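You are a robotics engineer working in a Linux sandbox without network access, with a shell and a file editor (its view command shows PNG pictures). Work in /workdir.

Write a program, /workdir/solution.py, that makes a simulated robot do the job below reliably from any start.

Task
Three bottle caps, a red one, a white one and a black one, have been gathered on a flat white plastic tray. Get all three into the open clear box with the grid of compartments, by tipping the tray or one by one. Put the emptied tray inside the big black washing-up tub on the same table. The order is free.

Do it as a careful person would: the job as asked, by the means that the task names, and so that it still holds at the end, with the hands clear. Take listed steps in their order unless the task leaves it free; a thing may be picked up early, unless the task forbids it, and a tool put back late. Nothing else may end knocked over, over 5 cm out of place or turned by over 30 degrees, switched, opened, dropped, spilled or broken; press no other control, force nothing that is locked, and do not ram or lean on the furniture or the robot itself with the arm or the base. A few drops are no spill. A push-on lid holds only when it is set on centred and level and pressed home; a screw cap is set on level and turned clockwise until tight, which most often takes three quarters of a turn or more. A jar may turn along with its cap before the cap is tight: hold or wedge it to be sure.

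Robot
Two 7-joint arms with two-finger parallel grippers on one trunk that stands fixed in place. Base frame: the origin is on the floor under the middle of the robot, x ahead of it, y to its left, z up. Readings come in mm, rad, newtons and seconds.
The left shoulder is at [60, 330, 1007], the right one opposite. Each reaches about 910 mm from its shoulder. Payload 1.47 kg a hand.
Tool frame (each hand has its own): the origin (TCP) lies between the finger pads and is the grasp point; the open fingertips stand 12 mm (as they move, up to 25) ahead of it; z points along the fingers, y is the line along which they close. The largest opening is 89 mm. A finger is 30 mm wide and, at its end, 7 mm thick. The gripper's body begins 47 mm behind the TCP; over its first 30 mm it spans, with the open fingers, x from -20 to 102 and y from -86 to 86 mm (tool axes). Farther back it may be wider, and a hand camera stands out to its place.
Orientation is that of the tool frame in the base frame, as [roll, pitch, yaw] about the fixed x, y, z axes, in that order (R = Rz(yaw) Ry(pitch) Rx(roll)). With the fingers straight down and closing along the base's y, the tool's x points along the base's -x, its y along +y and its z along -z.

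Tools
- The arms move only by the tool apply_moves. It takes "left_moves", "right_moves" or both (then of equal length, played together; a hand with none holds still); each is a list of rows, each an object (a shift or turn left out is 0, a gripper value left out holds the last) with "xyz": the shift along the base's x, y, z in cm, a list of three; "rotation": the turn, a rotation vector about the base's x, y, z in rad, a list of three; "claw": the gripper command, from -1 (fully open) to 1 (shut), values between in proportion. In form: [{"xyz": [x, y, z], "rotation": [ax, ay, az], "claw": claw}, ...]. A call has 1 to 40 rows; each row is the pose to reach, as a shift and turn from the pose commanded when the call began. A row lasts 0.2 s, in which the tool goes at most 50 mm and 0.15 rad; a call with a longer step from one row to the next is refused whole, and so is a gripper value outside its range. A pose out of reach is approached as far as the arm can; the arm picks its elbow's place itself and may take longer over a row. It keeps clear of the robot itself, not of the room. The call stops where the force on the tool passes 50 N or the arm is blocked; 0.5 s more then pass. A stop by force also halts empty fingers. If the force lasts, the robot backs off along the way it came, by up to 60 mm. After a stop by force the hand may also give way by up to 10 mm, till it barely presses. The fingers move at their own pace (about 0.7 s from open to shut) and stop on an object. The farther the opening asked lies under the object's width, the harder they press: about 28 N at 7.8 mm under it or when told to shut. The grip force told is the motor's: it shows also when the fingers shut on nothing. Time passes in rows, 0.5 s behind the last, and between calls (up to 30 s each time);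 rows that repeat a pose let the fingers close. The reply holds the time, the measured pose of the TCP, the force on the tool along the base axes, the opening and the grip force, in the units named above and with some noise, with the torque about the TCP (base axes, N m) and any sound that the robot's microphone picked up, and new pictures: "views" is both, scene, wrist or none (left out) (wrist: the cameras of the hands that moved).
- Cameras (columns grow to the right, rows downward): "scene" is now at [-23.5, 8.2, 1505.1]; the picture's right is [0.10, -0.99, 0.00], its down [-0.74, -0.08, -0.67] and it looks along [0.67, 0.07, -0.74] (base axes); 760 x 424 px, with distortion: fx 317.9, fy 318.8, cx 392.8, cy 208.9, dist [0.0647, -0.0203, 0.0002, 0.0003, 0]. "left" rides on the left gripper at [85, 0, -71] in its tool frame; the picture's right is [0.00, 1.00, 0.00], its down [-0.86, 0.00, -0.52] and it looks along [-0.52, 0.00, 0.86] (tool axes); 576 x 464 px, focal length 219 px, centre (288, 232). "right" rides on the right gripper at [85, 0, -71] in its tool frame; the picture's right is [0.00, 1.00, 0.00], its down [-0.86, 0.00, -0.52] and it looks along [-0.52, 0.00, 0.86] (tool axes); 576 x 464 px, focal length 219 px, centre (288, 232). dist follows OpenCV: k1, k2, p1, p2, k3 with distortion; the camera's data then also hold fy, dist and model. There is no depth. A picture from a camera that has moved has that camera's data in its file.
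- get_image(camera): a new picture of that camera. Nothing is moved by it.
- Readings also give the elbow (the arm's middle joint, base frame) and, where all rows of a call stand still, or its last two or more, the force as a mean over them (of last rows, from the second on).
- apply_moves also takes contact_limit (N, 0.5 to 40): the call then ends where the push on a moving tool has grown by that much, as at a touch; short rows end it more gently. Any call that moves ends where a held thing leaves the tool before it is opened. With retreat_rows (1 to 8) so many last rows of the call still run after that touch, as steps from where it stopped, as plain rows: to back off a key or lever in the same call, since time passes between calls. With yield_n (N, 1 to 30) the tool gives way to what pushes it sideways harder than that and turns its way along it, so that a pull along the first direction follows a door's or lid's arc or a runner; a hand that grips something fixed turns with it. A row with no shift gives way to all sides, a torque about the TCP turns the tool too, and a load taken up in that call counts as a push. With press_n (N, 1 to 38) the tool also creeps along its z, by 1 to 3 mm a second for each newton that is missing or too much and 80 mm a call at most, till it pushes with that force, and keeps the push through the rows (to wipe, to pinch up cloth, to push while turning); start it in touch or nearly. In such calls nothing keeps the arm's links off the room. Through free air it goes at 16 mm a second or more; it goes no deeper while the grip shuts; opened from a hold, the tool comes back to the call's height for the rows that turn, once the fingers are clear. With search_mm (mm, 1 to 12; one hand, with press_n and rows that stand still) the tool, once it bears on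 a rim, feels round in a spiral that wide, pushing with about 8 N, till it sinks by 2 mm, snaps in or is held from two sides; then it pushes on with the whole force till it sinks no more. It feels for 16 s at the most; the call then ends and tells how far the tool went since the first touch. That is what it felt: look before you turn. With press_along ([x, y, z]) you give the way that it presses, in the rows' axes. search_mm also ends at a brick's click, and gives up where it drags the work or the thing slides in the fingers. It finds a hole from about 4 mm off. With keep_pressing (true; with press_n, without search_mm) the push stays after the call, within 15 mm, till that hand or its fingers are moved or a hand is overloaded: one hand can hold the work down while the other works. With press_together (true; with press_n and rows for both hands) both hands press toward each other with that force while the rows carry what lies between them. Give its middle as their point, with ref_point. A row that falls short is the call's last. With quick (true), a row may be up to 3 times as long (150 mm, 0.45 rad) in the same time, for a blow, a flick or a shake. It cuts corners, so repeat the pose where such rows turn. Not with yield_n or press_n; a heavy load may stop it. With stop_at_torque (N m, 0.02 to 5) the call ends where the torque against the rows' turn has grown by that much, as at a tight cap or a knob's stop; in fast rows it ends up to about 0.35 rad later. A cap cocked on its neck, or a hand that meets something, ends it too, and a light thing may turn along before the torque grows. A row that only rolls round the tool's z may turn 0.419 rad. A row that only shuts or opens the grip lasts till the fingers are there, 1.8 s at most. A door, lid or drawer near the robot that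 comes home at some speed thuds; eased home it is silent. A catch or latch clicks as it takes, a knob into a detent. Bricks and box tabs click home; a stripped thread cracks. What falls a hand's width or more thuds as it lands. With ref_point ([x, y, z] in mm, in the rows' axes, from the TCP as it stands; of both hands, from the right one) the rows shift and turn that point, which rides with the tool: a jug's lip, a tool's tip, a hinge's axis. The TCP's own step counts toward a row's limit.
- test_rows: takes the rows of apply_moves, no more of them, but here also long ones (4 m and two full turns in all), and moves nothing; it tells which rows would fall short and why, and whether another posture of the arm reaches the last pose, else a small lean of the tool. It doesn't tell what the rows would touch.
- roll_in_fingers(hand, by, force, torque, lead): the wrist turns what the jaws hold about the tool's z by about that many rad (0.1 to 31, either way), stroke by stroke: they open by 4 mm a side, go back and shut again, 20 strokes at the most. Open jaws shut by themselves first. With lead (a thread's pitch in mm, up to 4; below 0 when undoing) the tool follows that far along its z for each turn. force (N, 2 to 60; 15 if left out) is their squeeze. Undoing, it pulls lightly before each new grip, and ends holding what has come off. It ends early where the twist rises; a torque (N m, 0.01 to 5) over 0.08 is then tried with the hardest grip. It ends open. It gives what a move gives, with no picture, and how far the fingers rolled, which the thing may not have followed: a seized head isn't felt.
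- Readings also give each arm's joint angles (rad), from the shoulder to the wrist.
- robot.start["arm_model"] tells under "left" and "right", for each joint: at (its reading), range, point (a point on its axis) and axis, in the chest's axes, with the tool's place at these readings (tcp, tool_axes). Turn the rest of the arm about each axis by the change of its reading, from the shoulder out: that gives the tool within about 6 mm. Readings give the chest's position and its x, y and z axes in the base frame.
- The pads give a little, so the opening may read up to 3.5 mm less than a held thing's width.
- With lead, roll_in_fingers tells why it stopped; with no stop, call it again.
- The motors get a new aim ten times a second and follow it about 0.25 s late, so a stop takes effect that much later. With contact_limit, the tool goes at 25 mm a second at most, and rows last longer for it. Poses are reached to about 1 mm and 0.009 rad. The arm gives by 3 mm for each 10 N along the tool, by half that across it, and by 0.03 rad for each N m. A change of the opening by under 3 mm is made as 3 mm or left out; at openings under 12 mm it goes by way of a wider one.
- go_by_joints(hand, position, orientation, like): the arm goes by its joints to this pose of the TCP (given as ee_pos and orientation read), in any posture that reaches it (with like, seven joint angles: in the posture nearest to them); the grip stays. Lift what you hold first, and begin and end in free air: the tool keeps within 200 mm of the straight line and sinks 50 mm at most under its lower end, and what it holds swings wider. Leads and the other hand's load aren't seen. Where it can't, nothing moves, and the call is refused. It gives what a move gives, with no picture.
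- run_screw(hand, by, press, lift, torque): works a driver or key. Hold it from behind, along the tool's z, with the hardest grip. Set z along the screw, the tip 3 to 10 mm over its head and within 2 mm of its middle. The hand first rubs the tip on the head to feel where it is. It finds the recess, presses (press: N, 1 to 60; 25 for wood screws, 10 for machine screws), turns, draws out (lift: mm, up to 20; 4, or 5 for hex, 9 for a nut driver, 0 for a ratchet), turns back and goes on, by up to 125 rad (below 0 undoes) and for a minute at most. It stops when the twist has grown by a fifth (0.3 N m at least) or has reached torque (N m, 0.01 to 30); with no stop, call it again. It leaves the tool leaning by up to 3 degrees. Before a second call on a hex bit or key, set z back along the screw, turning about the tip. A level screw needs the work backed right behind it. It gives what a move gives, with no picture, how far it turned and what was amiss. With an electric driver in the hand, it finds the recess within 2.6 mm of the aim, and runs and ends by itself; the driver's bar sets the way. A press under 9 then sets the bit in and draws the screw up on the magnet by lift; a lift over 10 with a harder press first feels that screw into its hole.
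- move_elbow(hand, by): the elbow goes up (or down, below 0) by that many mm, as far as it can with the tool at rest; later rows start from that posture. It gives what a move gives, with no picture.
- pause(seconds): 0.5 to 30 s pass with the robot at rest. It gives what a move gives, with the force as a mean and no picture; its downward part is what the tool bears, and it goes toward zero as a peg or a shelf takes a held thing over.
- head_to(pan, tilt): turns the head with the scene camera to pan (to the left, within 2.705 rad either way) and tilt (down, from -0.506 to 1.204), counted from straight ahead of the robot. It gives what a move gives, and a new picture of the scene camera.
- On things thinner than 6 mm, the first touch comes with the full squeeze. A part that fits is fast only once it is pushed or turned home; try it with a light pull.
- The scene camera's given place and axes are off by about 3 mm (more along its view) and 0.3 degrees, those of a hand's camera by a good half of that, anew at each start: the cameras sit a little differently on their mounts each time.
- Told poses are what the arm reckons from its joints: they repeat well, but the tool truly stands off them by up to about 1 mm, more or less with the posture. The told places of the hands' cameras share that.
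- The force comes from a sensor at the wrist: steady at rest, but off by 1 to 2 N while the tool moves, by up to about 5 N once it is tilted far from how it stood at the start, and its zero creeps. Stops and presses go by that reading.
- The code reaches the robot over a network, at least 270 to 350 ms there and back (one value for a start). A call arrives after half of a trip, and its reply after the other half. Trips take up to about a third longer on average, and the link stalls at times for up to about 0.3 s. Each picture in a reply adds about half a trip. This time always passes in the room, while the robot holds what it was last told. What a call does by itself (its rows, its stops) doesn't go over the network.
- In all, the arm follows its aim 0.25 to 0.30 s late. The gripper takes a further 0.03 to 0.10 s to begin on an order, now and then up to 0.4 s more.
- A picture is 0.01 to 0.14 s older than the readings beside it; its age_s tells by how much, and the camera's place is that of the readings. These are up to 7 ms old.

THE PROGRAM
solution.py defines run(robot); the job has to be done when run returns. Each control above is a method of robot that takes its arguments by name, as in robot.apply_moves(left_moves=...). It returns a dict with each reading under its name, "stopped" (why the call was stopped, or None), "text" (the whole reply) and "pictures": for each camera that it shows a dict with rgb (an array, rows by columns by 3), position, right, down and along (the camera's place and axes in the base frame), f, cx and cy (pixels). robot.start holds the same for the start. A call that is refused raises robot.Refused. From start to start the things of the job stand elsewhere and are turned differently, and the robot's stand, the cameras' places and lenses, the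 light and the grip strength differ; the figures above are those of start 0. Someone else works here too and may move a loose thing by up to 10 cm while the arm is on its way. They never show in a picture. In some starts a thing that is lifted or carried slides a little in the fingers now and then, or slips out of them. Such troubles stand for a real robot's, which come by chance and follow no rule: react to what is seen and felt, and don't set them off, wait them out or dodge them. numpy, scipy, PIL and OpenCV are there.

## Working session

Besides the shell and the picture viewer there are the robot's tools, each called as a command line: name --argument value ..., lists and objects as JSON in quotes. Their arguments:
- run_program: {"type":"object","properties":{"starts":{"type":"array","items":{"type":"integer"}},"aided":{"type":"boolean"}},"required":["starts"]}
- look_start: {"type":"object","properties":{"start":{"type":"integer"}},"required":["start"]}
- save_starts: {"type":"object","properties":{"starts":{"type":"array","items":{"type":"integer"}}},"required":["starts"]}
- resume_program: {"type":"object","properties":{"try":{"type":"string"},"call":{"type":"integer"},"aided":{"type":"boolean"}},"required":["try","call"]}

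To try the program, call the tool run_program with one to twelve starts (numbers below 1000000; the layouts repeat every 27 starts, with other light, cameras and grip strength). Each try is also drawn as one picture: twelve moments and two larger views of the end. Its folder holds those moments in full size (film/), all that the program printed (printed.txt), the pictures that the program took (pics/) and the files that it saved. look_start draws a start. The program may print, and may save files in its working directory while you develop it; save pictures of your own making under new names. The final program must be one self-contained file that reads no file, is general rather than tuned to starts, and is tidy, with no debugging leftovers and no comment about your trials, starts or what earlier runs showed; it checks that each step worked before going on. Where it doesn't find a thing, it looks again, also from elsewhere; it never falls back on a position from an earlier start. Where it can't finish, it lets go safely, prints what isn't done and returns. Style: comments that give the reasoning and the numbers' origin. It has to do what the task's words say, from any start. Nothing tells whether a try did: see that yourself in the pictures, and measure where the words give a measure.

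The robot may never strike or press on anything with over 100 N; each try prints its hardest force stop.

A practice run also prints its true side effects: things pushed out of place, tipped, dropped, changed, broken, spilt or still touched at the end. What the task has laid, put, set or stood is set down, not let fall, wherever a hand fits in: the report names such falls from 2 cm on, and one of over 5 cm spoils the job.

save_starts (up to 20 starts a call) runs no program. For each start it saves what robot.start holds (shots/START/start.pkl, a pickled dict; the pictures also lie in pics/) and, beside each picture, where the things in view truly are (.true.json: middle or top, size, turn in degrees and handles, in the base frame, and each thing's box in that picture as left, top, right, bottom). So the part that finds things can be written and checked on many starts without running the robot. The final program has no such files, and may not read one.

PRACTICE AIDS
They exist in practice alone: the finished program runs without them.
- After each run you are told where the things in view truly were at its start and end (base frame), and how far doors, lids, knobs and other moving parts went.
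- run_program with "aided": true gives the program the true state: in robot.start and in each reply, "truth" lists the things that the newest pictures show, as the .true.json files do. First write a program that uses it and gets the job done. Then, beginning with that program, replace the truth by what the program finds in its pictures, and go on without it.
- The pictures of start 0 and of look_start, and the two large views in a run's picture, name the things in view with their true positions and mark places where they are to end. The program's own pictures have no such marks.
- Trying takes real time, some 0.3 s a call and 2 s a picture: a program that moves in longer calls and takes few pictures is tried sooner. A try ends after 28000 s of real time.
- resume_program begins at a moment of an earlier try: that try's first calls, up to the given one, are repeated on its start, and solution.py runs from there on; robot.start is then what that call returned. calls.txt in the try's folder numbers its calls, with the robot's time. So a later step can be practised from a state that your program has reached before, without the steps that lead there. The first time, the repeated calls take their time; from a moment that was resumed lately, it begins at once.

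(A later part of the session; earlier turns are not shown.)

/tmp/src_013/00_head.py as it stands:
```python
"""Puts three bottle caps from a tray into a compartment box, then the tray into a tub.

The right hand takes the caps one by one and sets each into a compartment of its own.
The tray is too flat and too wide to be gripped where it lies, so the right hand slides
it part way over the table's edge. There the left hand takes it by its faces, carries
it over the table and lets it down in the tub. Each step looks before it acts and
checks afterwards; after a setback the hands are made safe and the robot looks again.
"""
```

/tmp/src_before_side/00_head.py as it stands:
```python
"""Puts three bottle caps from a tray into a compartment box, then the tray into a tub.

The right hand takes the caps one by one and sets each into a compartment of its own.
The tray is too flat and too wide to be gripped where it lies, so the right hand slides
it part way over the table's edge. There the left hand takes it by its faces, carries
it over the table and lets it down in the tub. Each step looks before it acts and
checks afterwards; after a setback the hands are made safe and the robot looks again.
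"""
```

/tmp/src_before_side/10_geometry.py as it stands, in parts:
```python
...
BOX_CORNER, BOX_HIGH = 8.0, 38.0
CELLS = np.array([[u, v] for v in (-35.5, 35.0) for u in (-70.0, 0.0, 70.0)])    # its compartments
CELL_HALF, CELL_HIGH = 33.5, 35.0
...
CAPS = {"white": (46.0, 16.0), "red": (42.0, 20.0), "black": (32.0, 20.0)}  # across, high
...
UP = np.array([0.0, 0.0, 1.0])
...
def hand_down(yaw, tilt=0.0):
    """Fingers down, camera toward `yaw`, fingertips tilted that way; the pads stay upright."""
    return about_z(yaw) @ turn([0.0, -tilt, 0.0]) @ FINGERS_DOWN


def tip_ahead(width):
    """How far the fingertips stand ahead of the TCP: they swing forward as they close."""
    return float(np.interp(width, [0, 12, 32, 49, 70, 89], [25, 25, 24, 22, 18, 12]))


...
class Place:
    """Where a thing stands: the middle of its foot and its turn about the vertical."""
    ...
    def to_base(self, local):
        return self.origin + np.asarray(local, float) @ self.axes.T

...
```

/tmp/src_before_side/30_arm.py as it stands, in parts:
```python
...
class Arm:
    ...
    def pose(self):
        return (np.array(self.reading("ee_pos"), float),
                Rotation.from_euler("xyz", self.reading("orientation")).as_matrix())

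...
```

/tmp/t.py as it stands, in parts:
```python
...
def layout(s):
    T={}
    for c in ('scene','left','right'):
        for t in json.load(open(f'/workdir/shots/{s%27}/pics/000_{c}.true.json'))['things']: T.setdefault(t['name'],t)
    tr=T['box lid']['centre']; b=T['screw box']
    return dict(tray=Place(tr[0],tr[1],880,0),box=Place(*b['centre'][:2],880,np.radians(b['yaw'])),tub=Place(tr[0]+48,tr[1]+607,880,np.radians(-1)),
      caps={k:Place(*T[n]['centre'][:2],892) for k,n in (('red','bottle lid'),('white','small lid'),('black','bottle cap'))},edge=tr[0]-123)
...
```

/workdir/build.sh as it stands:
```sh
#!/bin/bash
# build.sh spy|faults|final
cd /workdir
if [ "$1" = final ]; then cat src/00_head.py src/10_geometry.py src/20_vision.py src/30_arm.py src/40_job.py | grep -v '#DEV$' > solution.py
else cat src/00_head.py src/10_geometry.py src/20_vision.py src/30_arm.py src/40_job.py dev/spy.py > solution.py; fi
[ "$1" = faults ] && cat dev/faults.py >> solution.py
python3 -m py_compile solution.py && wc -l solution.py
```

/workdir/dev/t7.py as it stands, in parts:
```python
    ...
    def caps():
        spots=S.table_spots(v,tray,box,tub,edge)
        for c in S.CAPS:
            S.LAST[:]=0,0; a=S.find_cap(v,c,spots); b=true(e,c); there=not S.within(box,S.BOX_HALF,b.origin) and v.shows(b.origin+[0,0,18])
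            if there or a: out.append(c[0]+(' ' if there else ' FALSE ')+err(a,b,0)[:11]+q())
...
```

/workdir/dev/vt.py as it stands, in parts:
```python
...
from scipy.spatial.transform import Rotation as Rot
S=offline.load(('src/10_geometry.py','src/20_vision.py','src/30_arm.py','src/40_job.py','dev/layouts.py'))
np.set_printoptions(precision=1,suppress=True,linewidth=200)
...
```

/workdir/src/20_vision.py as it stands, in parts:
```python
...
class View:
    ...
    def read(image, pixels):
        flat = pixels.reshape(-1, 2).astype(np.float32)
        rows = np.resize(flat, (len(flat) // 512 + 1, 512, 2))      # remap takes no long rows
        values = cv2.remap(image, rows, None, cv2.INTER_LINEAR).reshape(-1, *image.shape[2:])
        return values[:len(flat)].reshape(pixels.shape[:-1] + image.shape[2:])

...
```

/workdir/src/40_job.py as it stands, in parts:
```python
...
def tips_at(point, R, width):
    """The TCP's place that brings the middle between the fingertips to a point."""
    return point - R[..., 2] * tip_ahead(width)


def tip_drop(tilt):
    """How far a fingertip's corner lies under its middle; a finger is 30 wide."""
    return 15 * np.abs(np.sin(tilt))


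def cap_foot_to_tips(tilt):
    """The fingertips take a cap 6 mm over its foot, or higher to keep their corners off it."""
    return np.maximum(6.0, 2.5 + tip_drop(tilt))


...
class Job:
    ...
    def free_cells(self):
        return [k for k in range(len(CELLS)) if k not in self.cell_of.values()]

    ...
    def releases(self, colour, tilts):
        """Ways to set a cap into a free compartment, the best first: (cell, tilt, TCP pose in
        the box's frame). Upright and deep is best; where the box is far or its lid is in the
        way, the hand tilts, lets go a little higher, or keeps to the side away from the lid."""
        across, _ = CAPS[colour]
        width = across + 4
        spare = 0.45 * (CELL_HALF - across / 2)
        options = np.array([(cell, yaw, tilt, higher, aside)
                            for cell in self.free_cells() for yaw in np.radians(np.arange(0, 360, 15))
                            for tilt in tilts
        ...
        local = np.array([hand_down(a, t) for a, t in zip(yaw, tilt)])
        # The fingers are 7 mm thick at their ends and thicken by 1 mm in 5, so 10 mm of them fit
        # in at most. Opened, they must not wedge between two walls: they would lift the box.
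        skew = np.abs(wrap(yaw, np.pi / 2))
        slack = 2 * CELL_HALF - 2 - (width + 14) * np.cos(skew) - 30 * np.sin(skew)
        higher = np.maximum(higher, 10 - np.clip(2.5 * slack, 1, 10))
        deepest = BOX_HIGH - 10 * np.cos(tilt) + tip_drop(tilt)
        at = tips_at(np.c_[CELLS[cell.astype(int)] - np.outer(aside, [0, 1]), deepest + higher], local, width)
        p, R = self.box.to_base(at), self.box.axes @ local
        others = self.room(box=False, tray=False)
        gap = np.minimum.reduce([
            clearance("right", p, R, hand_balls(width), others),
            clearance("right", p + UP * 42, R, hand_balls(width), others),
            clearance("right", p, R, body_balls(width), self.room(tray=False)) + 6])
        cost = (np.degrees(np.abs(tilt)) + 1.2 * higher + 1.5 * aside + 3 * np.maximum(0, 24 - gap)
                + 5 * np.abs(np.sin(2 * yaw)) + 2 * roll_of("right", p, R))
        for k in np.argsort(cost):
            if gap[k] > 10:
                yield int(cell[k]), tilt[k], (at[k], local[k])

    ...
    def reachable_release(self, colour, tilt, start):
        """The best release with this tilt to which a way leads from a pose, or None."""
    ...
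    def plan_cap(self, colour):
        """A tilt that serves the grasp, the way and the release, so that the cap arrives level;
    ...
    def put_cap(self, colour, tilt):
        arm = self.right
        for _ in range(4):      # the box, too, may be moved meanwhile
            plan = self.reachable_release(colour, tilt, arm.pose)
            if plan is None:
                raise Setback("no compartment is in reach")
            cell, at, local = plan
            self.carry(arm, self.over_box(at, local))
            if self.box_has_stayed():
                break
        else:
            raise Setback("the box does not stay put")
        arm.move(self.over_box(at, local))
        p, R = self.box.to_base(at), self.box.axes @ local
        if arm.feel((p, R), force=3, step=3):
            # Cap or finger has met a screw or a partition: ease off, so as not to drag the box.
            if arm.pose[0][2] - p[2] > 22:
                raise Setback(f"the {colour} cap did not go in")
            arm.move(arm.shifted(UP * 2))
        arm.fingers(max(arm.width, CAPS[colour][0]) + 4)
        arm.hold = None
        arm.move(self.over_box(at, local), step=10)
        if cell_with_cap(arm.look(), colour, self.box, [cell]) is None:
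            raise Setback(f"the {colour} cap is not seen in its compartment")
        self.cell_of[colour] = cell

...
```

View /tmp/o.png

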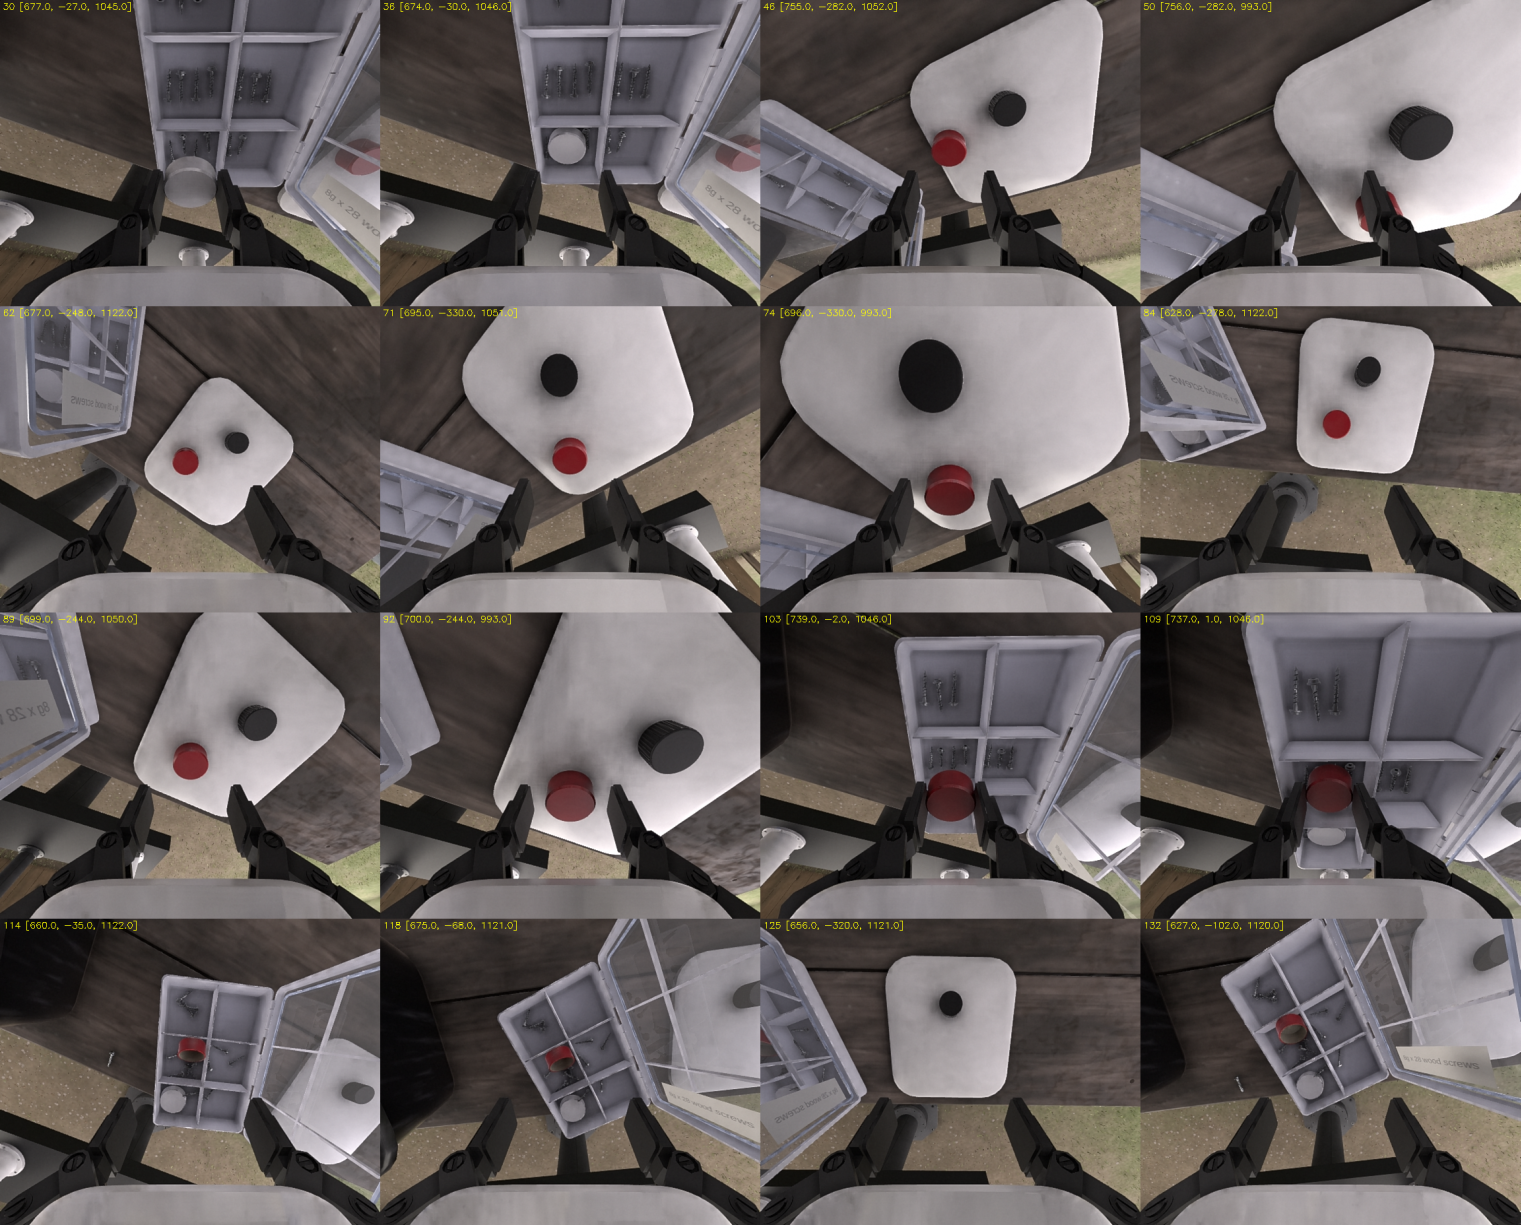

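```bash
cd /workdir; python3 - <<'E'
p='src/40_job.py'; s=open(p).read()
def rep(a,b,n=1):
    global s
    assert s.count(a)==n,(a,s.count(a)); s=s.replace(a,b)
a=s.index('        """Ways to set a cap into a free compartment'); b=s.index('        p, R = self.box.to_base(at), self.box.axes @ local\n        others')
s=s[:a]+'''        """Ways to bring a cap into a free compartment, the best first: (cell, tilt, TCP pose in
        the box's frame). Upright and low is best; where the box is far or its lid is in the
        way, the hand tilts, lets go a little higher, or keeps to the side away from the lid."""
        across, _ = CAPS[colour]
        width = across + 4
        spare = 0.45 * (CELL_HALF - across / 2)
        options = np.array([(cell, yaw, tilt, higher, aside)
                            for cell in self.free_cells() for yaw in np.radians(np.arange(0, 360, 15))
                            for tilt in tilts
                            for higher, aside in ((0, 0), (9, 0), (0, spare), (13, spare))])
        cell, yaw, tilt, higher, aside = options.T
        local = np.array([hand_down(a, t) for a, t in zip(yaw, tilt)])
        # Just behind their ends the fingers are 12 mm thick. Opened inside a compartment, which
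        # is 67 wide, they would wedge between its walls and lift the box. So they stop level
        # with the rim, and only the cap hangs in.
        tips = np.c_[CELLS[cell.astype(int)] - np.outer(aside, [0, 1]), BOX_HIGH + tip_drop(tilt) + higher]
        at = tips_at(tips, local, width)
'''+s[b:]
rep('p + UP * 42, R','p + UP * 34, R')
rep('''            # Cap or finger has met a screw or a partition: ease off, so as not to drag the box.
            if arm.pose[0][2] - p[2] > 22:''','''            # Cap or finger has met the top of a wall: ease off, so as not to drag the box.
            if arm.pose[0][2] - p[2] > 14:''')
open(p,'w').write(s)
p='src/00_head.py'; s=open(p).read()
rep("takes the caps one by one and sets each into a compartment of its own.","takes the caps one by one and brings each into a compartment of its own.")
open(p,'w').write(s)
E
cat > /tmp/d3.py <<'E'
# planning in all layouts: can each cap be planned, and with what release?
import sys; sys.path.insert(0,'/workdir/dev')
from vt import *
from multiprocessing import Pool
def one(k):
    L=S.layout(k); j=S.Job.__new__(S.Job); j.caps=dict(L['caps']); j.cell_of={}; j.tray,j.box,j.tub=L['tray'],L['box'],L['tub']; j.edge=S.Place(L['edge'],0,880)
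    out=[]
    for c in S.CAPS:
        try:
            tilt,(p,R),w=j.plan_cap(c); cell,at,local=j.reachable_release(c,tilt,(p+S.UP*S.HOVER,R))
            tips=at+local[:,2]*S.tip_ahead(S.CAPS[c][0]+4)
            out.append(f"{c} cell{cell} tilt{np.degrees(tilt):3.0f} foot{tips[2]-S.cap_foot_to_tips(tilt):3.0f} aside{S.CELLS[cell][1]-tips[1]:2.0f}")
            j.cell_of[c]=cell; del j.caps[c]
        except S.Setback as e: out.append(str(e))
    return k,out
for k,o in Pool(2).map(one,range(27)): print(k,' | '.join(o))
E
time python3 /tmp/d3.py
```

```text
0 white cell0 tilt  0 foot 32 aside 0 | red cell1 tilt 12 foot 35 aside 0 | black cell3 tilt-20 foot 35 aside 0
1 white cell0 tilt  0 foot 32 aside 0 | red cell1 tilt  4 foot 33 aside 0 | black cell2 tilt 16 foot 35 aside 0
2 white cell1 tilt  0 foot 32 aside 0 | red cell2 tilt  0 foot 32 aside 0 | black cell0 tilt  4 foot 33 aside 0
3 white cell2 tilt  0 foot 32 aside 0 | red cell1 tilt  4 foot 33 aside 0 | black cell0 tilt 12 foot 35 aside 0
4 white cell0 tilt 16 foot 36 aside 0 | red cell2 tilt 16 foot 44 aside 0 | black cell1 tilt 32 foot 36 aside 0
5 white cell2 tilt  0 foot 32 aside 0 | red cell1 tilt  0 foot 32 aside 0 | black cell5 tilt -8 foot 34 aside 8
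6 white cell1 tilt  0 foot 32 aside 0 | red cell4 tilt-12 foot 35 aside 6 | black cell2 tilt-12 foot 35 aside 8
7 white cell2 tilt 12 foot 35 aside 0 | red cell1 tilt 24 foot 35 aside 0 | black cell5 tilt 40 foot 36 aside 0
8 white cell1 tilt  0 foot 32 aside 0 | red cell0 tilt  0 foot 32 aside 0 | black cell2 tilt 12 foot 35 aside 0
9 white cell1 tilt  0 foot 32 aside 0 | red cell0 tilt  0 foot 32 aside 0 | black cell2 tilt  8 foot 34 aside 0
10 white cell0 tilt  0 foot 32 aside 0 | red cell2 tilt  8 foot 34 aside 0 | black cell1 tilt  4 foot 33 aside 0
11 white cell0 tilt  0 foot 32 aside 0 | red cell1 tilt  0 foot 32 aside 0 | black cell2 tilt  4 foot 33 aside 0
12 white cell2 tilt  0 foot 32 aside 0 | red cell1 tilt  8 foot 34 aside 0 | black cell0 tilt 16 foot 35 aside 0
13 white cell0 tilt  4 foot 33 aside 0 | red cell1 tilt 16 foot 35 aside 0 | black cell2 tilt 32 foot 36 aside 0
14 white cell1 tilt  0 foot 32 aside 0 | red cell2 tilt  0 foot 32 aside 0 | black cell0 tilt 16 foot 35 aside 0
15 white cell0 tilt  4 foot 33 aside 0 | red cell1 tilt 16 foot 35 aside 0 | black cell3 tilt-16 foot 35 aside 8
16 white cell2 tilt  0 foot 32 aside 0 | red cell1 tilt  0 foot 32 aside 0 | black cell0 tilt  0 foot 32 aside 0
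17 white cell1 tilt  0 foot 32 aside 0 | red cell0 tilt  0 foot 32 aside 0 | black cell2 tilt  8 foot 34 aside 0
18 white cell0 tilt  0 foot 32 aside 0 | red cell1 tilt  8 foot 34 aside 0 | black cell2 tilt 20 foot 35 aside 0
19 white cell2 tilt  0 foot 32 aside 0 | red cell1 tilt  4 foot 33 aside 0 | black cell0 tilt 16 foot 35 aside 0
20 white cell0 tilt -4 foot 33 aside 0 | red cell1 tilt  0 foot 32 aside 0 | black cell2 tilt  8 foot 34 aside 0
21 white cell2 tilt 16 foot 36 aside 0 | red cell1 tilt 28 foot 36 aside 0 | black cell5 tilt-20 foot 35 aside 8
22 white cell2 tilt 12 foot 35 aside 0 | red cell1 tilt 24 foot 35 aside 0 | black cell5 tilt 32 foot 36 aside 8
23 white cell2 tilt  0 foot 32 aside 0 | red cell1 tilt  4 foot 33 aside 0 | black cell0 tilt 20 foot 35 aside 0
24 white cell2 tilt  0 foot 32 aside 0 | red cell1 tilt  4 foot 33 aside 0 | black cell0 tilt 20 foot 35 aside 0
25 white cell2 tilt  8 foot 34 aside 0 | red cell1 tilt 16 foot 35 aside 0 | black cell0 tilt 28 foot 36 aside 0
26 white cell2 tilt  8 foot 34 aside 0 | red cell1 tilt 20 foot 35 aside 0 | black cell0 tilt 40 foot 36 aside 0
real	2m25.959s
user	4m37.293s
sys	0m4.526s
```

```bash
cd /workdir; ./build.sh final; grep -c "DEV\|Spy" solution.py; cp solution.py /tmp/final_v2.py
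```

```text
1539 solution.py
0
```

run_program --starts '[157,158,159,160,161,162,163,164,165,166,167,168]'

```text
start 157: the program ran to its end; ended at 284 s after 120 calls; force stops 0; side effects: none; picture: runs/026_start157/film.png
truly, at the start (base frame, mm): bottle lid middle [720.0, -475.0, 902.0], turned 84.0 degrees; screw box middle [784.0, -144.0, 899.0], turned 155.0 degrees; small lid middle [631.0, -445.0, 900.0], turned 121.0 degrees; bottle cap middle [700.0, -420.0, 902.0], turned -90.0 degrees; box lid middle [660.0, -420.0, 886.0], turned -90.0 degrees
truly, at the end (base frame, mm): bottle lid middle [798.0, -111.0, 894.0], turned 131.0 degrees; screw box middle [783.0, -144.0, 899.0], turned 155.0 degrees; small lid middle [736.0, -83.0, 894.0], turned -168.0 degrees; bottle cap middle [705.0, -140.0, 900.0], turned -120.0 degrees; box lid middle [712.0, 227.0, 890.0], turned 1.0 degrees; wash tub top [712.0, 195.0, 884.0], turned -92.0 degrees
truly, parts that move: screw box latch turns from 0 (shut) to 100 (open) degrees: 62 at the start, 62 to 62 on the way, 62 at the end; screw box lid turns from 0 (shut) to 100 (open) degrees: 96 at the start, 96 to 96 on the way, 96 at the end; left stove knob turns from 0 (shut) to 160 (open) degrees: 0 at the start, 0 to 0 on the way, 0 at the end; right stove knob turns from 0 (shut) to 160 (open) degrees: 0 at the start, 0 to 0 on the way, 0 at the end; left wind shield turns from 0 (shut) to 100 (open) degrees: 92 at the start, 92 to 92 on the way, 92 at the end
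Done: the caps are in the box, the tray is in the tub.

start 158: the program ran to its end; ended at 266 s after 124 calls; force stops 0; side effects: none; picture: runs/026_start158/film.png
truly, at the start (base frame, mm): bottle lid middle [594.0, -233.0, 902.0], turned 159.0 degrees; screw box middle [678.0, -33.0, 899.0], turned -164.0 degrees; small lid middle [619.0, -318.0, 900.0], turned 112.0 degrees; bottle cap middle [700.0, -270.0, 902.0], turned -90.0 degrees; box lid middle [660.0, -270.0, 886.0], turned -90.0 degrees; screw box latch middle [703.0, -121.0, 1085.0], turned to 62.0 degrees (shut 0.0, open 100.0); wood screw middle [620.0, -79.0, 887.0], turned -60.0 degrees; screw box lid middle [703.0, -120.0, 991.0], turned to 96.0 degrees (shut 0.0, open 100.0)
truly, at the end (base frame, mm): bottle lid middle [672.0, 2.0, 896.0], turned 140.0 degrees; screw box middle [678.0, -33.0, 899.0], turned -164.0 degrees; small lid middle [608.0, -11.0, 895.0], turned 120.0 degrees; bottle cap middle [746.0, 36.0, 896.0], turned -85.0 degrees; box lid middle [705.0, 368.0, 890.0], turned 1.0 degrees; wash tub top [708.0, 338.0, 884.0], turned -91.0 degrees
truly, parts that move: screw box latch turns from 0 (shut) to 100 (open) degrees: 62 at the start, 62 to 62 on the way, 62 at the end; screw box lid turns from 0 (shut) to 100 (open) degrees: 96 at the start, 96 to 96 on the way, 96 at the end; left stove knob turns from 0 (shut) to 160 (open) degrees: 0 at the start, 0 to 0 on the way, 0 at the end; igniter button slides from 0 (shut) to 5 (open) mm: -0 at the start, -0 to -0 on the way, -0 at the end; right stove knob turns from 0 (shut) to 160 (open) degrees: 0 at the start, 0 to 0 on the way, 0 at the end
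Done: the caps are in the box, the tray is in the tub.

start 159: the program ran to its end; ended at 264 s after 125 calls; force stops 0; side effects: none; picture: runs/026_start159/film.png
truly, at the start (base frame, mm): bottle lid middle [508.0, -202.0, 902.0], turned 54.0 degrees; screw box middle [675.0, -53.0, 899.0], turned 177.0 degrees; small lid middle [500.0, -343.0, 900.0], turned 76.0 degrees; bottle cap middle [600.0, -270.0, 902.0], turned -90.0 degrees; box lid middle [560.0, -270.0, 886.0], turned -90.0 degrees; wash tub top [608.0, 337.0, 884.0], turned -91.0 degrees; screw box latch middle [670.0, -145.0, 1085.0], turned to 62.0 degrees (shut 0.0, open 100.0); screw box lid middle [670.0, -143.0, 991.0], turned to 96.0 degrees (shut 0.0, open 100.0)
truly, at the end (base frame, mm): bottle lid middle [677.0, -19.0, 896.0], turned 62.0 degrees; screw box middle [675.0, -53.0, 899.0], turned 177.0 degrees; small lid middle [610.0, -13.0, 893.0], turned 66.0 degrees; bottle cap middle [735.0, -31.0, 896.0], turned -85.0 degrees; box lid middle [607.0, 371.0, 890.0], turned 3.0 degrees; wash tub top [607.0, 338.0, 884.0], turned -91.0 degrees; small jar middle [599.0, 613.0, 936.0], turned -80.0 degrees; jar spatula middle [573.0, 587.0, 898.0], turned -66.0 degrees
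truly, parts that move: screw box latch turns from 0 (shut) to 100 (open) degrees: 62 at the start, 62 to 62 on the way, 62 at the end; screw box lid turns from 0 (shut) to 100 (open) degrees: 96 at the start, 96 to 96 on the way, 96 at the end; left stove knob turns from 0 (shut) to 160 (open) degrees: 0 at the start, 0 to 0 on the way, 0 at the end; igniter button slides from 0 (shut) to 5 (open) mm: -0 at the start, -0 to -0 on the way, -0 at the end; right stove knob turns from 0 (shut) to 160 (open) degrees: 0 at the start, 0 to 0 on the way, 0 at the end; left wind shield turns from 0 (shut) to 100 (open) degrees: 92 at the start, 92 to 92 on the way, 92 at the end
Done: the caps are in the box, the tray is in the tub.

start 160: the program ran to its end; ended at 274 s after 145 calls; force stops 0; side effects: none; picture: runs/026_start160/film.png
truly, at the start (base frame, mm): bottle lid middle [601.0, -259.0, 902.0], turned 83.0 degrees; screw box middle [775.0, -34.0, 899.0], turned -102.0 degrees; small lid middle [738.0, -388.0, 900.0], turned 90.0 degrees; bottle cap middle [700.0, -320.0, 902.0], turned -90.0 degrees; box lid middle [660.0, -320.0, 886.0], turned -90.0 degrees
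truly, at the end (base frame, mm): bottle lid middle [736.0, -29.0, 895.0], turned 93.0 degrees; screw box middle [775.0, -34.0, 899.0], turned -102.0 degrees; small lid middle [724.0, -95.0, 894.0], turned 80.0 degrees; bottle cap middle [750.0, 26.0, 902.0], turned 160.0 degrees; box lid middle [706.0, 328.0, 890.0], turned 3.0 degrees; wash tub top [704.0, 293.0, 884.0], turned -92.0 degrees
truly, parts that move: screw box latch turns from 0 (shut) to 100 (open) degrees: 62 at the start, 62 to 62 on the way, 62 at the end; screw box lid turns from 0 (shut) to 100 (open) degrees: 96 at the start, 96 to 96 on the way, 96 at the end; left stove knob turns from 0 (shut) to 160 (open) degrees: 0 at the start, 0 to 0 on the way, 0 at the end; igniter button slides from 0 (shut) to 5 (open) mm: -0 at the start, -0 to -0 on the way, -0 at the end; right stove knob turns from 0 (shut) to 160 (open) degrees: 0 at the start, 0 to 0 on the way, 0 at the end
the white cap is not where it was
the right hand did not get there (stopped in row 4 (right hand): the held thing left the tool; the commanded pose is now the measured one)
the black cap is not where it was
Done: the caps are in the box, the tray is in the tub.

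start 161: the program ran to its end; ended at 287 s after 121 calls; force stops 0; side effects: none; picture: runs/026_start161/film.png
truly, at the start (base frame, mm): bottle lid middle [588.0, -294.0, 902.0], turned -143.0 degrees; screw box middle [740.0, -72.0, 899.0], turned 156.0 degrees; small lid middle [597.0, -376.0, 900.0], turned -53.0 degrees; bottle cap middle [700.0, -320.0, 902.0], turned -90.0 degrees; box lid middle [660.0, -320.0, 886.0], turned -90.0 degrees; screw box latch middle [703.0, -156.0, 1085.0], turned to 62.0 degrees (shut 0.0, open 100.0)
truly, at the end (base frame, mm): bottle lid middle [747.0, -37.0, 898.0], turned -153.0 degrees; screw box middle [739.0, -71.0, 899.0], turned 156.0 degrees; small lid middle [688.0, -10.0, 893.0], turned -25.0 degrees; bottle cap middle [659.0, -72.0, 898.0], turned 83.0 degrees; box lid middle [713.0, 324.0, 890.0], turned 2.0 degrees; wash tub top [713.0, 291.0, 884.0], turned -92.0 degrees
truly, parts that move: screw box latch turns from 0 (shut) to 100 (open) degrees: 62 at the start, 62 to 62 on the way, 62 at the end; screw box lid turns from 0 (shut) to 100 (open) degrees: 96 at the start, 96 to 96 on the way, 96 at the end; left stove knob turns from 0 (shut) to 160 (open) degrees: 0 at the start, 0 to 0 on the way, 0 at the end; right stove knob turns from 0 (shut) to 160 (open) degrees: 0 at the start, 0 to 0 on the way, 0 at the end; igniter button slides from 0 (shut) to 5 (open) mm: -0 at the start, -0 to -0 on the way, -0 at the end
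Done: the caps are in the box, the tray is in the tub.

start 162: the program ran to its end; ended at 218 s after 104 calls; force stops 0; side effects: none; picture: runs/026_start162/film.png
truly, at the start (base frame, mm): bottle lid middle [547.0, -302.0, 902.0], turned 88.0 degrees; screw box middle [740.0, -40.0, 899.0], turned 6.0 degrees; small lid middle [659.0, -204.0, 900.0], turned 162.0 degrees; bottle cap middle [650.0, -270.0, 902.0], turned -90.0 degrees; box lid middle [610.0, -270.0, 886.0], turned -90.0 degrees; wash tub top [658.0, 337.0, 884.0], turned -91.0 degrees; screw box latch middle [731.0, 51.0, 1085.0], turned to 62.0 degrees (shut 0.0, open 100.0)
truly, at the end (base frame, mm): bottle lid middle [749.0, -71.0, 899.0], turned 84.0 degrees; screw box middle [740.0, -40.0, 899.0], turned 6.0 degrees; small lid middle [668.0, -79.0, 893.0], turned 131.0 degrees; bottle cap middle [667.0, -10.0, 894.0], turned -136.0 degrees; box lid middle [654.0, 366.0, 890.0], turned -1.0 degrees; wash tub top [658.0, 337.0, 884.0], turned -91.0 degrees
truly, parts that move: screw box latch turns from 0 (shut) to 100 (open) degrees: 62 at the start, 62 to 62 on the way, 62 at the end; screw box lid turns from 0 (shut) to 100 (open) degrees: 96 at the start, 96 to 96 on the way, 96 at the end; left stove knob turns from 0 (shut) to 160 (open) degrees: 0 at the start, 0 to 0 on the way, 0 at the end; igniter button slides from 0 (shut) to 5 (open) mm: -0 at the start, -0 to -0 on the way, -0 at the end; left wind shield turns from 0 (shut) to 100 (open) degrees: 92 at the start, 92 to 92 on the way, 92 at the end; right stove knob turns from 0 (shut) to 160 (open) degrees: 0 at the start, 0 to 0 on the way, 0 at the end
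Done: the caps are in the box, the tray is in the tub.

start 163: the program ran to its end; ended at 221 s after 108 calls; force stops 0; side effects: none; picture: runs/026_start163/film.png
truly, at the start (base frame, mm): bottle lid middle [556.0, -192.0, 902.0], turned -88.0 degrees; screw box middle [620.0, 44.0, 899.0], turned 51.0 degrees; small lid middle [540.0, -283.0, 900.0], turned 91.0 degrees; bottle cap middle [650.0, -220.0, 902.0], turned -90.0 degrees; box lid middle [610.0, -220.0, 886.0], turned -90.0 degrees; wash tub top [658.0, 387.0, 884.0], turned -91.0 degrees; screw box latch middle [549.0, 102.0, 1085.0], turned to 62.0 degrees (shut 0.0, open 100.0); screw box lid middle [550.0, 101.0, 991.0], turned to 96.0 degrees (shut 0.0, open 100.0)
truly, at the end (base frame, mm): bottle lid middle [644.0, 35.0, 896.0], turned 72.0 degrees; screw box middle [620.0, 44.0, 899.0], turned 51.0 degrees; small lid middle [599.0, -31.0, 893.0], turned 138.0 degrees; bottle cap middle [683.0, 80.0, 897.0], turned -47.0 degrees; box lid middle [658.0, 422.0, 890.0], turned 2.0 degrees; wash tub top [659.0, 390.0, 884.0], turned -91.0 degrees
truly, parts that move: screw box latch turns from 0 (shut) to 100 (open) degrees: 62 at the start, 62 to 62 on the way, 62 at the end; screw box lid turns from 0 (shut) to 100 (open) degrees: 96 at the start, 96 to 96 on the way, 96 at the end; left stove knob turns from 0 (shut) to 160 (open) degrees: 0 at the start, 0 to 0 on the way, 0 at the end; igniter button slides from 0 (shut) to 5 (open) mm: -0 at the start, -0 to -0 on the way, -0 at the end; right stove knob turns from 0 (shut) to 160 (open) degrees: 0 at the start, 0 to 0 on the way, 0 at the end
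Done: the caps are in the box, the tray is in the tub.

start 164: the program ran to its end; ended at 235 s after 110 calls; force stops 0; side effects: none; picture: runs/026_start164/film.png
truly, at the start (base frame, mm): bottle lid middle [543.0, -222.0, 902.0], turned -81.0 degrees; screw box middle [655.0, -4.0, 899.0], turned -89.0 degrees; small lid middle [593.0, -345.0, 900.0], turned 88.0 degrees; bottle cap middle [650.0, -270.0, 902.0], turned -90.0 degrees; box lid middle [610.0, -270.0, 886.0], turned -90.0 degrees; screw box latch middle [747.0, -2.0, 1085.0], turned to 62.0 degrees (shut 0.0, open 100.0)
truly, at the end (base frame, mm): bottle lid middle [617.0, -67.0, 896.0], turned -20.0 degrees; screw box middle [655.0, -4.0, 899.0], turned -89.0 degrees; small lid middle [611.0, 1.0, 897.0], turned 151.0 degrees; bottle cap middle [628.0, 59.0, 896.0], turned -70.0 degrees; box lid middle [654.0, 367.0, 890.0], turned 0.0 degrees; wash tub top [658.0, 337.0, 884.0], turned -91.0 degrees
truly, parts that move: screw box latch turns from 0 (shut) to 100 (open) degrees: 62 at the start, 62 to 62 on the way, 62 at the end; screw box lid turns from 0 (shut) to 100 (open) degrees: 96 at the start, 96 to 96 on the way, 96 at the end; left stove knob turns from 0 (shut) to 160 (open) degrees: 0 at the start, 0 to 0 on the way, 0 at the end; igniter button slides from 0 (shut) to 5 (open) mm: -0 at the start, -0 to -0 on the way, -0 at the end; right stove knob turns from 0 (shut) to 160 (open) degrees: 0 at the start, 0 to 0 on the way, 0 at the end
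Done: the caps are in the box, the tray is in the tub.

start 165: the program ran to its end; ended at 221 s after 105 calls; force stops 0; side effects: none; picture: runs/026_start165/film.png
truly, at the start (base frame, mm): bottle lid middle [583.0, -207.0, 902.0], turned 57.0 degrees; screw box middle [699.0, 6.0, 899.0], turned -90.0 degrees; small lid middle [559.0, -304.0, 900.0], turned -43.0 degrees; bottle cap middle [650.0, -270.0, 902.0], turned -90.0 degrees; box lid middle [610.0, -270.0, 886.0], turned -90.0 degrees; screw box latch middle [791.0, 7.0, 1085.0], turned to 62.0 degrees (shut 0.0, open 100.0); washing-up tub middle [658.0, 337.0, 947.0], turned -91.0 degrees
truly, at the end (base frame, mm): bottle lid middle [664.0, 11.0, 896.0], turned 96.0 degrees; screw box middle [699.0, 6.0, 899.0], turned -90.0 degrees; small lid middle [674.0, -73.0, 895.0], turned 37.0 degrees; bottle cap middle [671.0, 70.0, 896.0], turned -73.0 degrees; box lid middle [655.0, 367.0, 890.0], turned 1.0 degrees; wash tub top [658.0, 337.0, 884.0], turned -91.0 degrees
truly, parts that move: screw box latch turns from 0 (shut) to 100 (open) degrees: 62 at the start, 62 to 62 on the way, 62 at the end; screw box lid turns from 0 (shut) to 100 (open) degrees: 96 at the start, 96 to 96 on the way, 96 at the end; left stove knob turns from 0 (shut) to 160 (open) degrees: 0 at the start, 0 to 0 on the way, 0 at the end; igniter button slides from 0 (shut) to 5 (open) mm: -0 at the start, -0 to -0 on the way, -0 at the end; right stove knob turns from 0 (shut) to 160 (open) degrees: 0 at the start, 0 to 0 on the way, 0 at the end
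Done: the caps are in the box, the tray is in the tub.

start 166: the program ran to its end; ended at 249 s after 124 calls; force stops 0; side effects: none; picture: runs/026_start166/film.png
truly, at the start (base frame, mm): bottle lid middle [593.0, -149.0, 902.0], turned 2.0 degrees; screw box middle [652.0, 37.0, 899.0], turned 120.0 degrees; small lid middle [664.0, -292.0, 900.0], turned 103.0 degrees; bottle cap middle [650.0, -220.0, 902.0], turned -90.0 degrees; box lid middle [610.0, -220.0, 886.0], turned -90.0 degrees; wash tub top [658.0, 387.0, 884.0], turned -91.0 degrees; screw box latch middle [572.0, -9.0, 1085.0], turned to 62.0 degrees (shut 0.0, open 100.0); screw box lid middle [574.0, -8.0, 991.0], turned to 96.0 degrees (shut 0.0, open 100.0)
truly, at the end (base frame, mm): bottle lid middle [641.0, 120.0, 896.0], turned -7.0 degrees; screw box middle [654.0, 35.0, 899.0], turned 120.0 degrees; small lid middle [717.0, -9.0, 893.0], turned 114.0 degrees; bottle cap middle [677.0, 70.0, 900.0], turned -148.0 degrees; box lid middle [660.0, 421.0, 890.0], turned 0.0 degrees; wash tub top [663.0, 392.0, 884.0], turned -91.0 degrees
truly, parts that move: screw box latch turns from 0 (shut) to 100 (open) degrees: 62 at the start, 62 to 62 on the way, 62 at the end; screw box lid turns from 0 (shut) to 100 (open) degrees: 96 at the start, 96 to 96 on the way, 96 at the end; left stove knob turns from 0 (shut) to 160 (open) degrees: 0 at the start, 0 to 0 on the way, 0 at the end; igniter button slides from 0 (shut) to 5 (open) mm: -0 at the start, -0 to -0 on the way, -0 at the end; right stove knob turns from 0 (shut) to 160 (open) degrees: 0 at the start, 0 to 0 on the way, 0 at the end; left wind shield turns from 0 (shut) to 100 (open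) degrees: 92 at the start, 92 to 92 on the way, 92 at the end
Done: the caps are in the box, the tray is in the tub.

start 167: the program ran to its end; ended at 246 s after 106 calls; force stops 0; side effects: none; picture: runs/026_start167/film.png
truly, at the start (base frame, mm): bottle lid middle [588.0, -200.0, 902.0], turned -9.0 degrees; screw box middle [542.0, 19.0, 899.0], turned 26.0 degrees; small lid middle [539.0, -330.0, 900.0], turned 147.0 degrees; bottle cap middle [600.0, -270.0, 902.0], turned -90.0 degrees; box lid middle [560.0, -270.0, 886.0], turned -90.0 degrees; wash tub top [608.0, 337.0, 884.0], turned -91.0 degrees; screw box latch middle [501.0, 101.0, 1085.0], turned to 62.0 degrees (shut 0.0, open 100.0); screw box lid middle [502.0, 100.0, 991.0], turned to 96.0 degrees (shut 0.0, open 100.0); wood screw middle [487.0, -40.0, 887.0], turned 96.0 degrees; wood screw middle [500.0, -49.0, 887.0], turned 137.0 degrees; wood screw middle [499.0, -65.0, 887.0], turned 93.0 degrees; wood screw middle [554.0, -7.0, 887.0], turned 97.0 degrees; wood screw middle [563.0, -19.0, 887.0], turned 131.0 degrees; wood screw middle [567.0, -31.0, 887.0], turned 92.0 degrees; washing-up tub middle [608.0, 337.0, 947.0], turned -91.0 degrees
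truly, at the end (base frame, mm): bottle lid middle [551.0, -3.0, 898.0], turned -54.0 degrees; screw box middle [542.0, 19.0, 899.0], turned 26.0 degrees; small lid middle [617.0, 17.0, 893.0], turned 163.0 degrees; bottle cap middle [583.0, 72.0, 895.0], turned 163.0 degrees; box lid middle [602.0, 364.0, 890.0], turned -5.0 degrees; wash tub top [608.0, 337.0, 884.0], turned -91.0 degrees; small jar middle [599.0, 613.0, 936.0], turned -80.0 degrees; jar spatula middle [573.0, 587.0, 898.0], turned -66.0 degrees
truly, parts that move: screw box latch turns from 0 (shut) to 100 (open) degrees: 62 at the start, 62 to 62 on the way, 62 at the end; screw box lid turns from 0 (shut) to 100 (open) degrees: 96 at the start, 96 to 96 on the way, 96 at the end; left stove knob turns from 0 (shut) to 160 (open) degrees: 0 at the start, 0 to 0 on the way, 0 at the end; igniter button slides from 0 (shut) to 5 (open) mm: -0 at the start, -0 to -0 on the way, -0 at the end; right stove knob turns from 0 (shut) to 160 (open) degrees: 0 at the start, 0 to 0 on the way, 0 at the end
Done: the caps are in the box, the tray is in the tub.

start 168: the program ran to its end; ended at 349 s after 125 calls; force stops 0; side effects: none; picture: runs/026_start168/film.png
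truly, at the start (base frame, mm): bottle lid middle [599.0, -267.0, 902.0], turned 53.0 degrees; screw box middle [665.0, -10.0, 899.0], turned -1.0 degrees; small lid middle [613.0, -340.0, 900.0], turned -99.0 degrees; bottle cap middle [700.0, -320.0, 902.0], turned -90.0 degrees; box lid middle [660.0, -320.0, 886.0], turned -90.0 degrees; screw box lid middle [667.0, 80.0, 991.0], turned to 96.0 degrees (shut 0.0, open 100.0)
truly, at the end (base frame, mm): bottle lid middle [668.0, 27.0, 894.0], turned -82.0 degrees; screw box middle [665.0, -10.0, 899.0], turned -1.0 degrees; small lid middle [668.0, -43.0, 896.0], turned -67.0 degrees; bottle cap middle [753.0, -56.0, 902.0], turned -92.0 degrees; box lid middle [708.0, 321.0, 890.0], turned 1.0 degrees; wash tub top [709.0, 290.0, 884.0], turned -91.0 degrees
truly, parts that move: screw box lid turns from 0 (shut) to 100 (open) degrees: 96 at the start, 96 to 96 on the way, 96 at the end; screw box latch turns from 0 (shut) to 100 (open) degrees: 62 at the start, 62 to 62 on the way, 62 at the end; left stove knob turns from 0 (shut) to 160 (open) degrees: 0 at the start, 0 to 0 on the way, 0 at the end; igniter button slides from 0 (shut) to 5 (open) mm: -0 at the start, -0 to -0 on the way, -0 at the end; right stove knob turns from 0 (shut) to 160 (open) degrees: 0 at the start, 0 to 0 on the way, 0 at the end
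the red cap is not seen in its compartment
the black cap is not where it was
Done: the caps are in the box, the tray is in the tub.
```

```bash
cd /workdir; cmp solution.py /tmp/final_v2.py && echo same
```

```text
same
```

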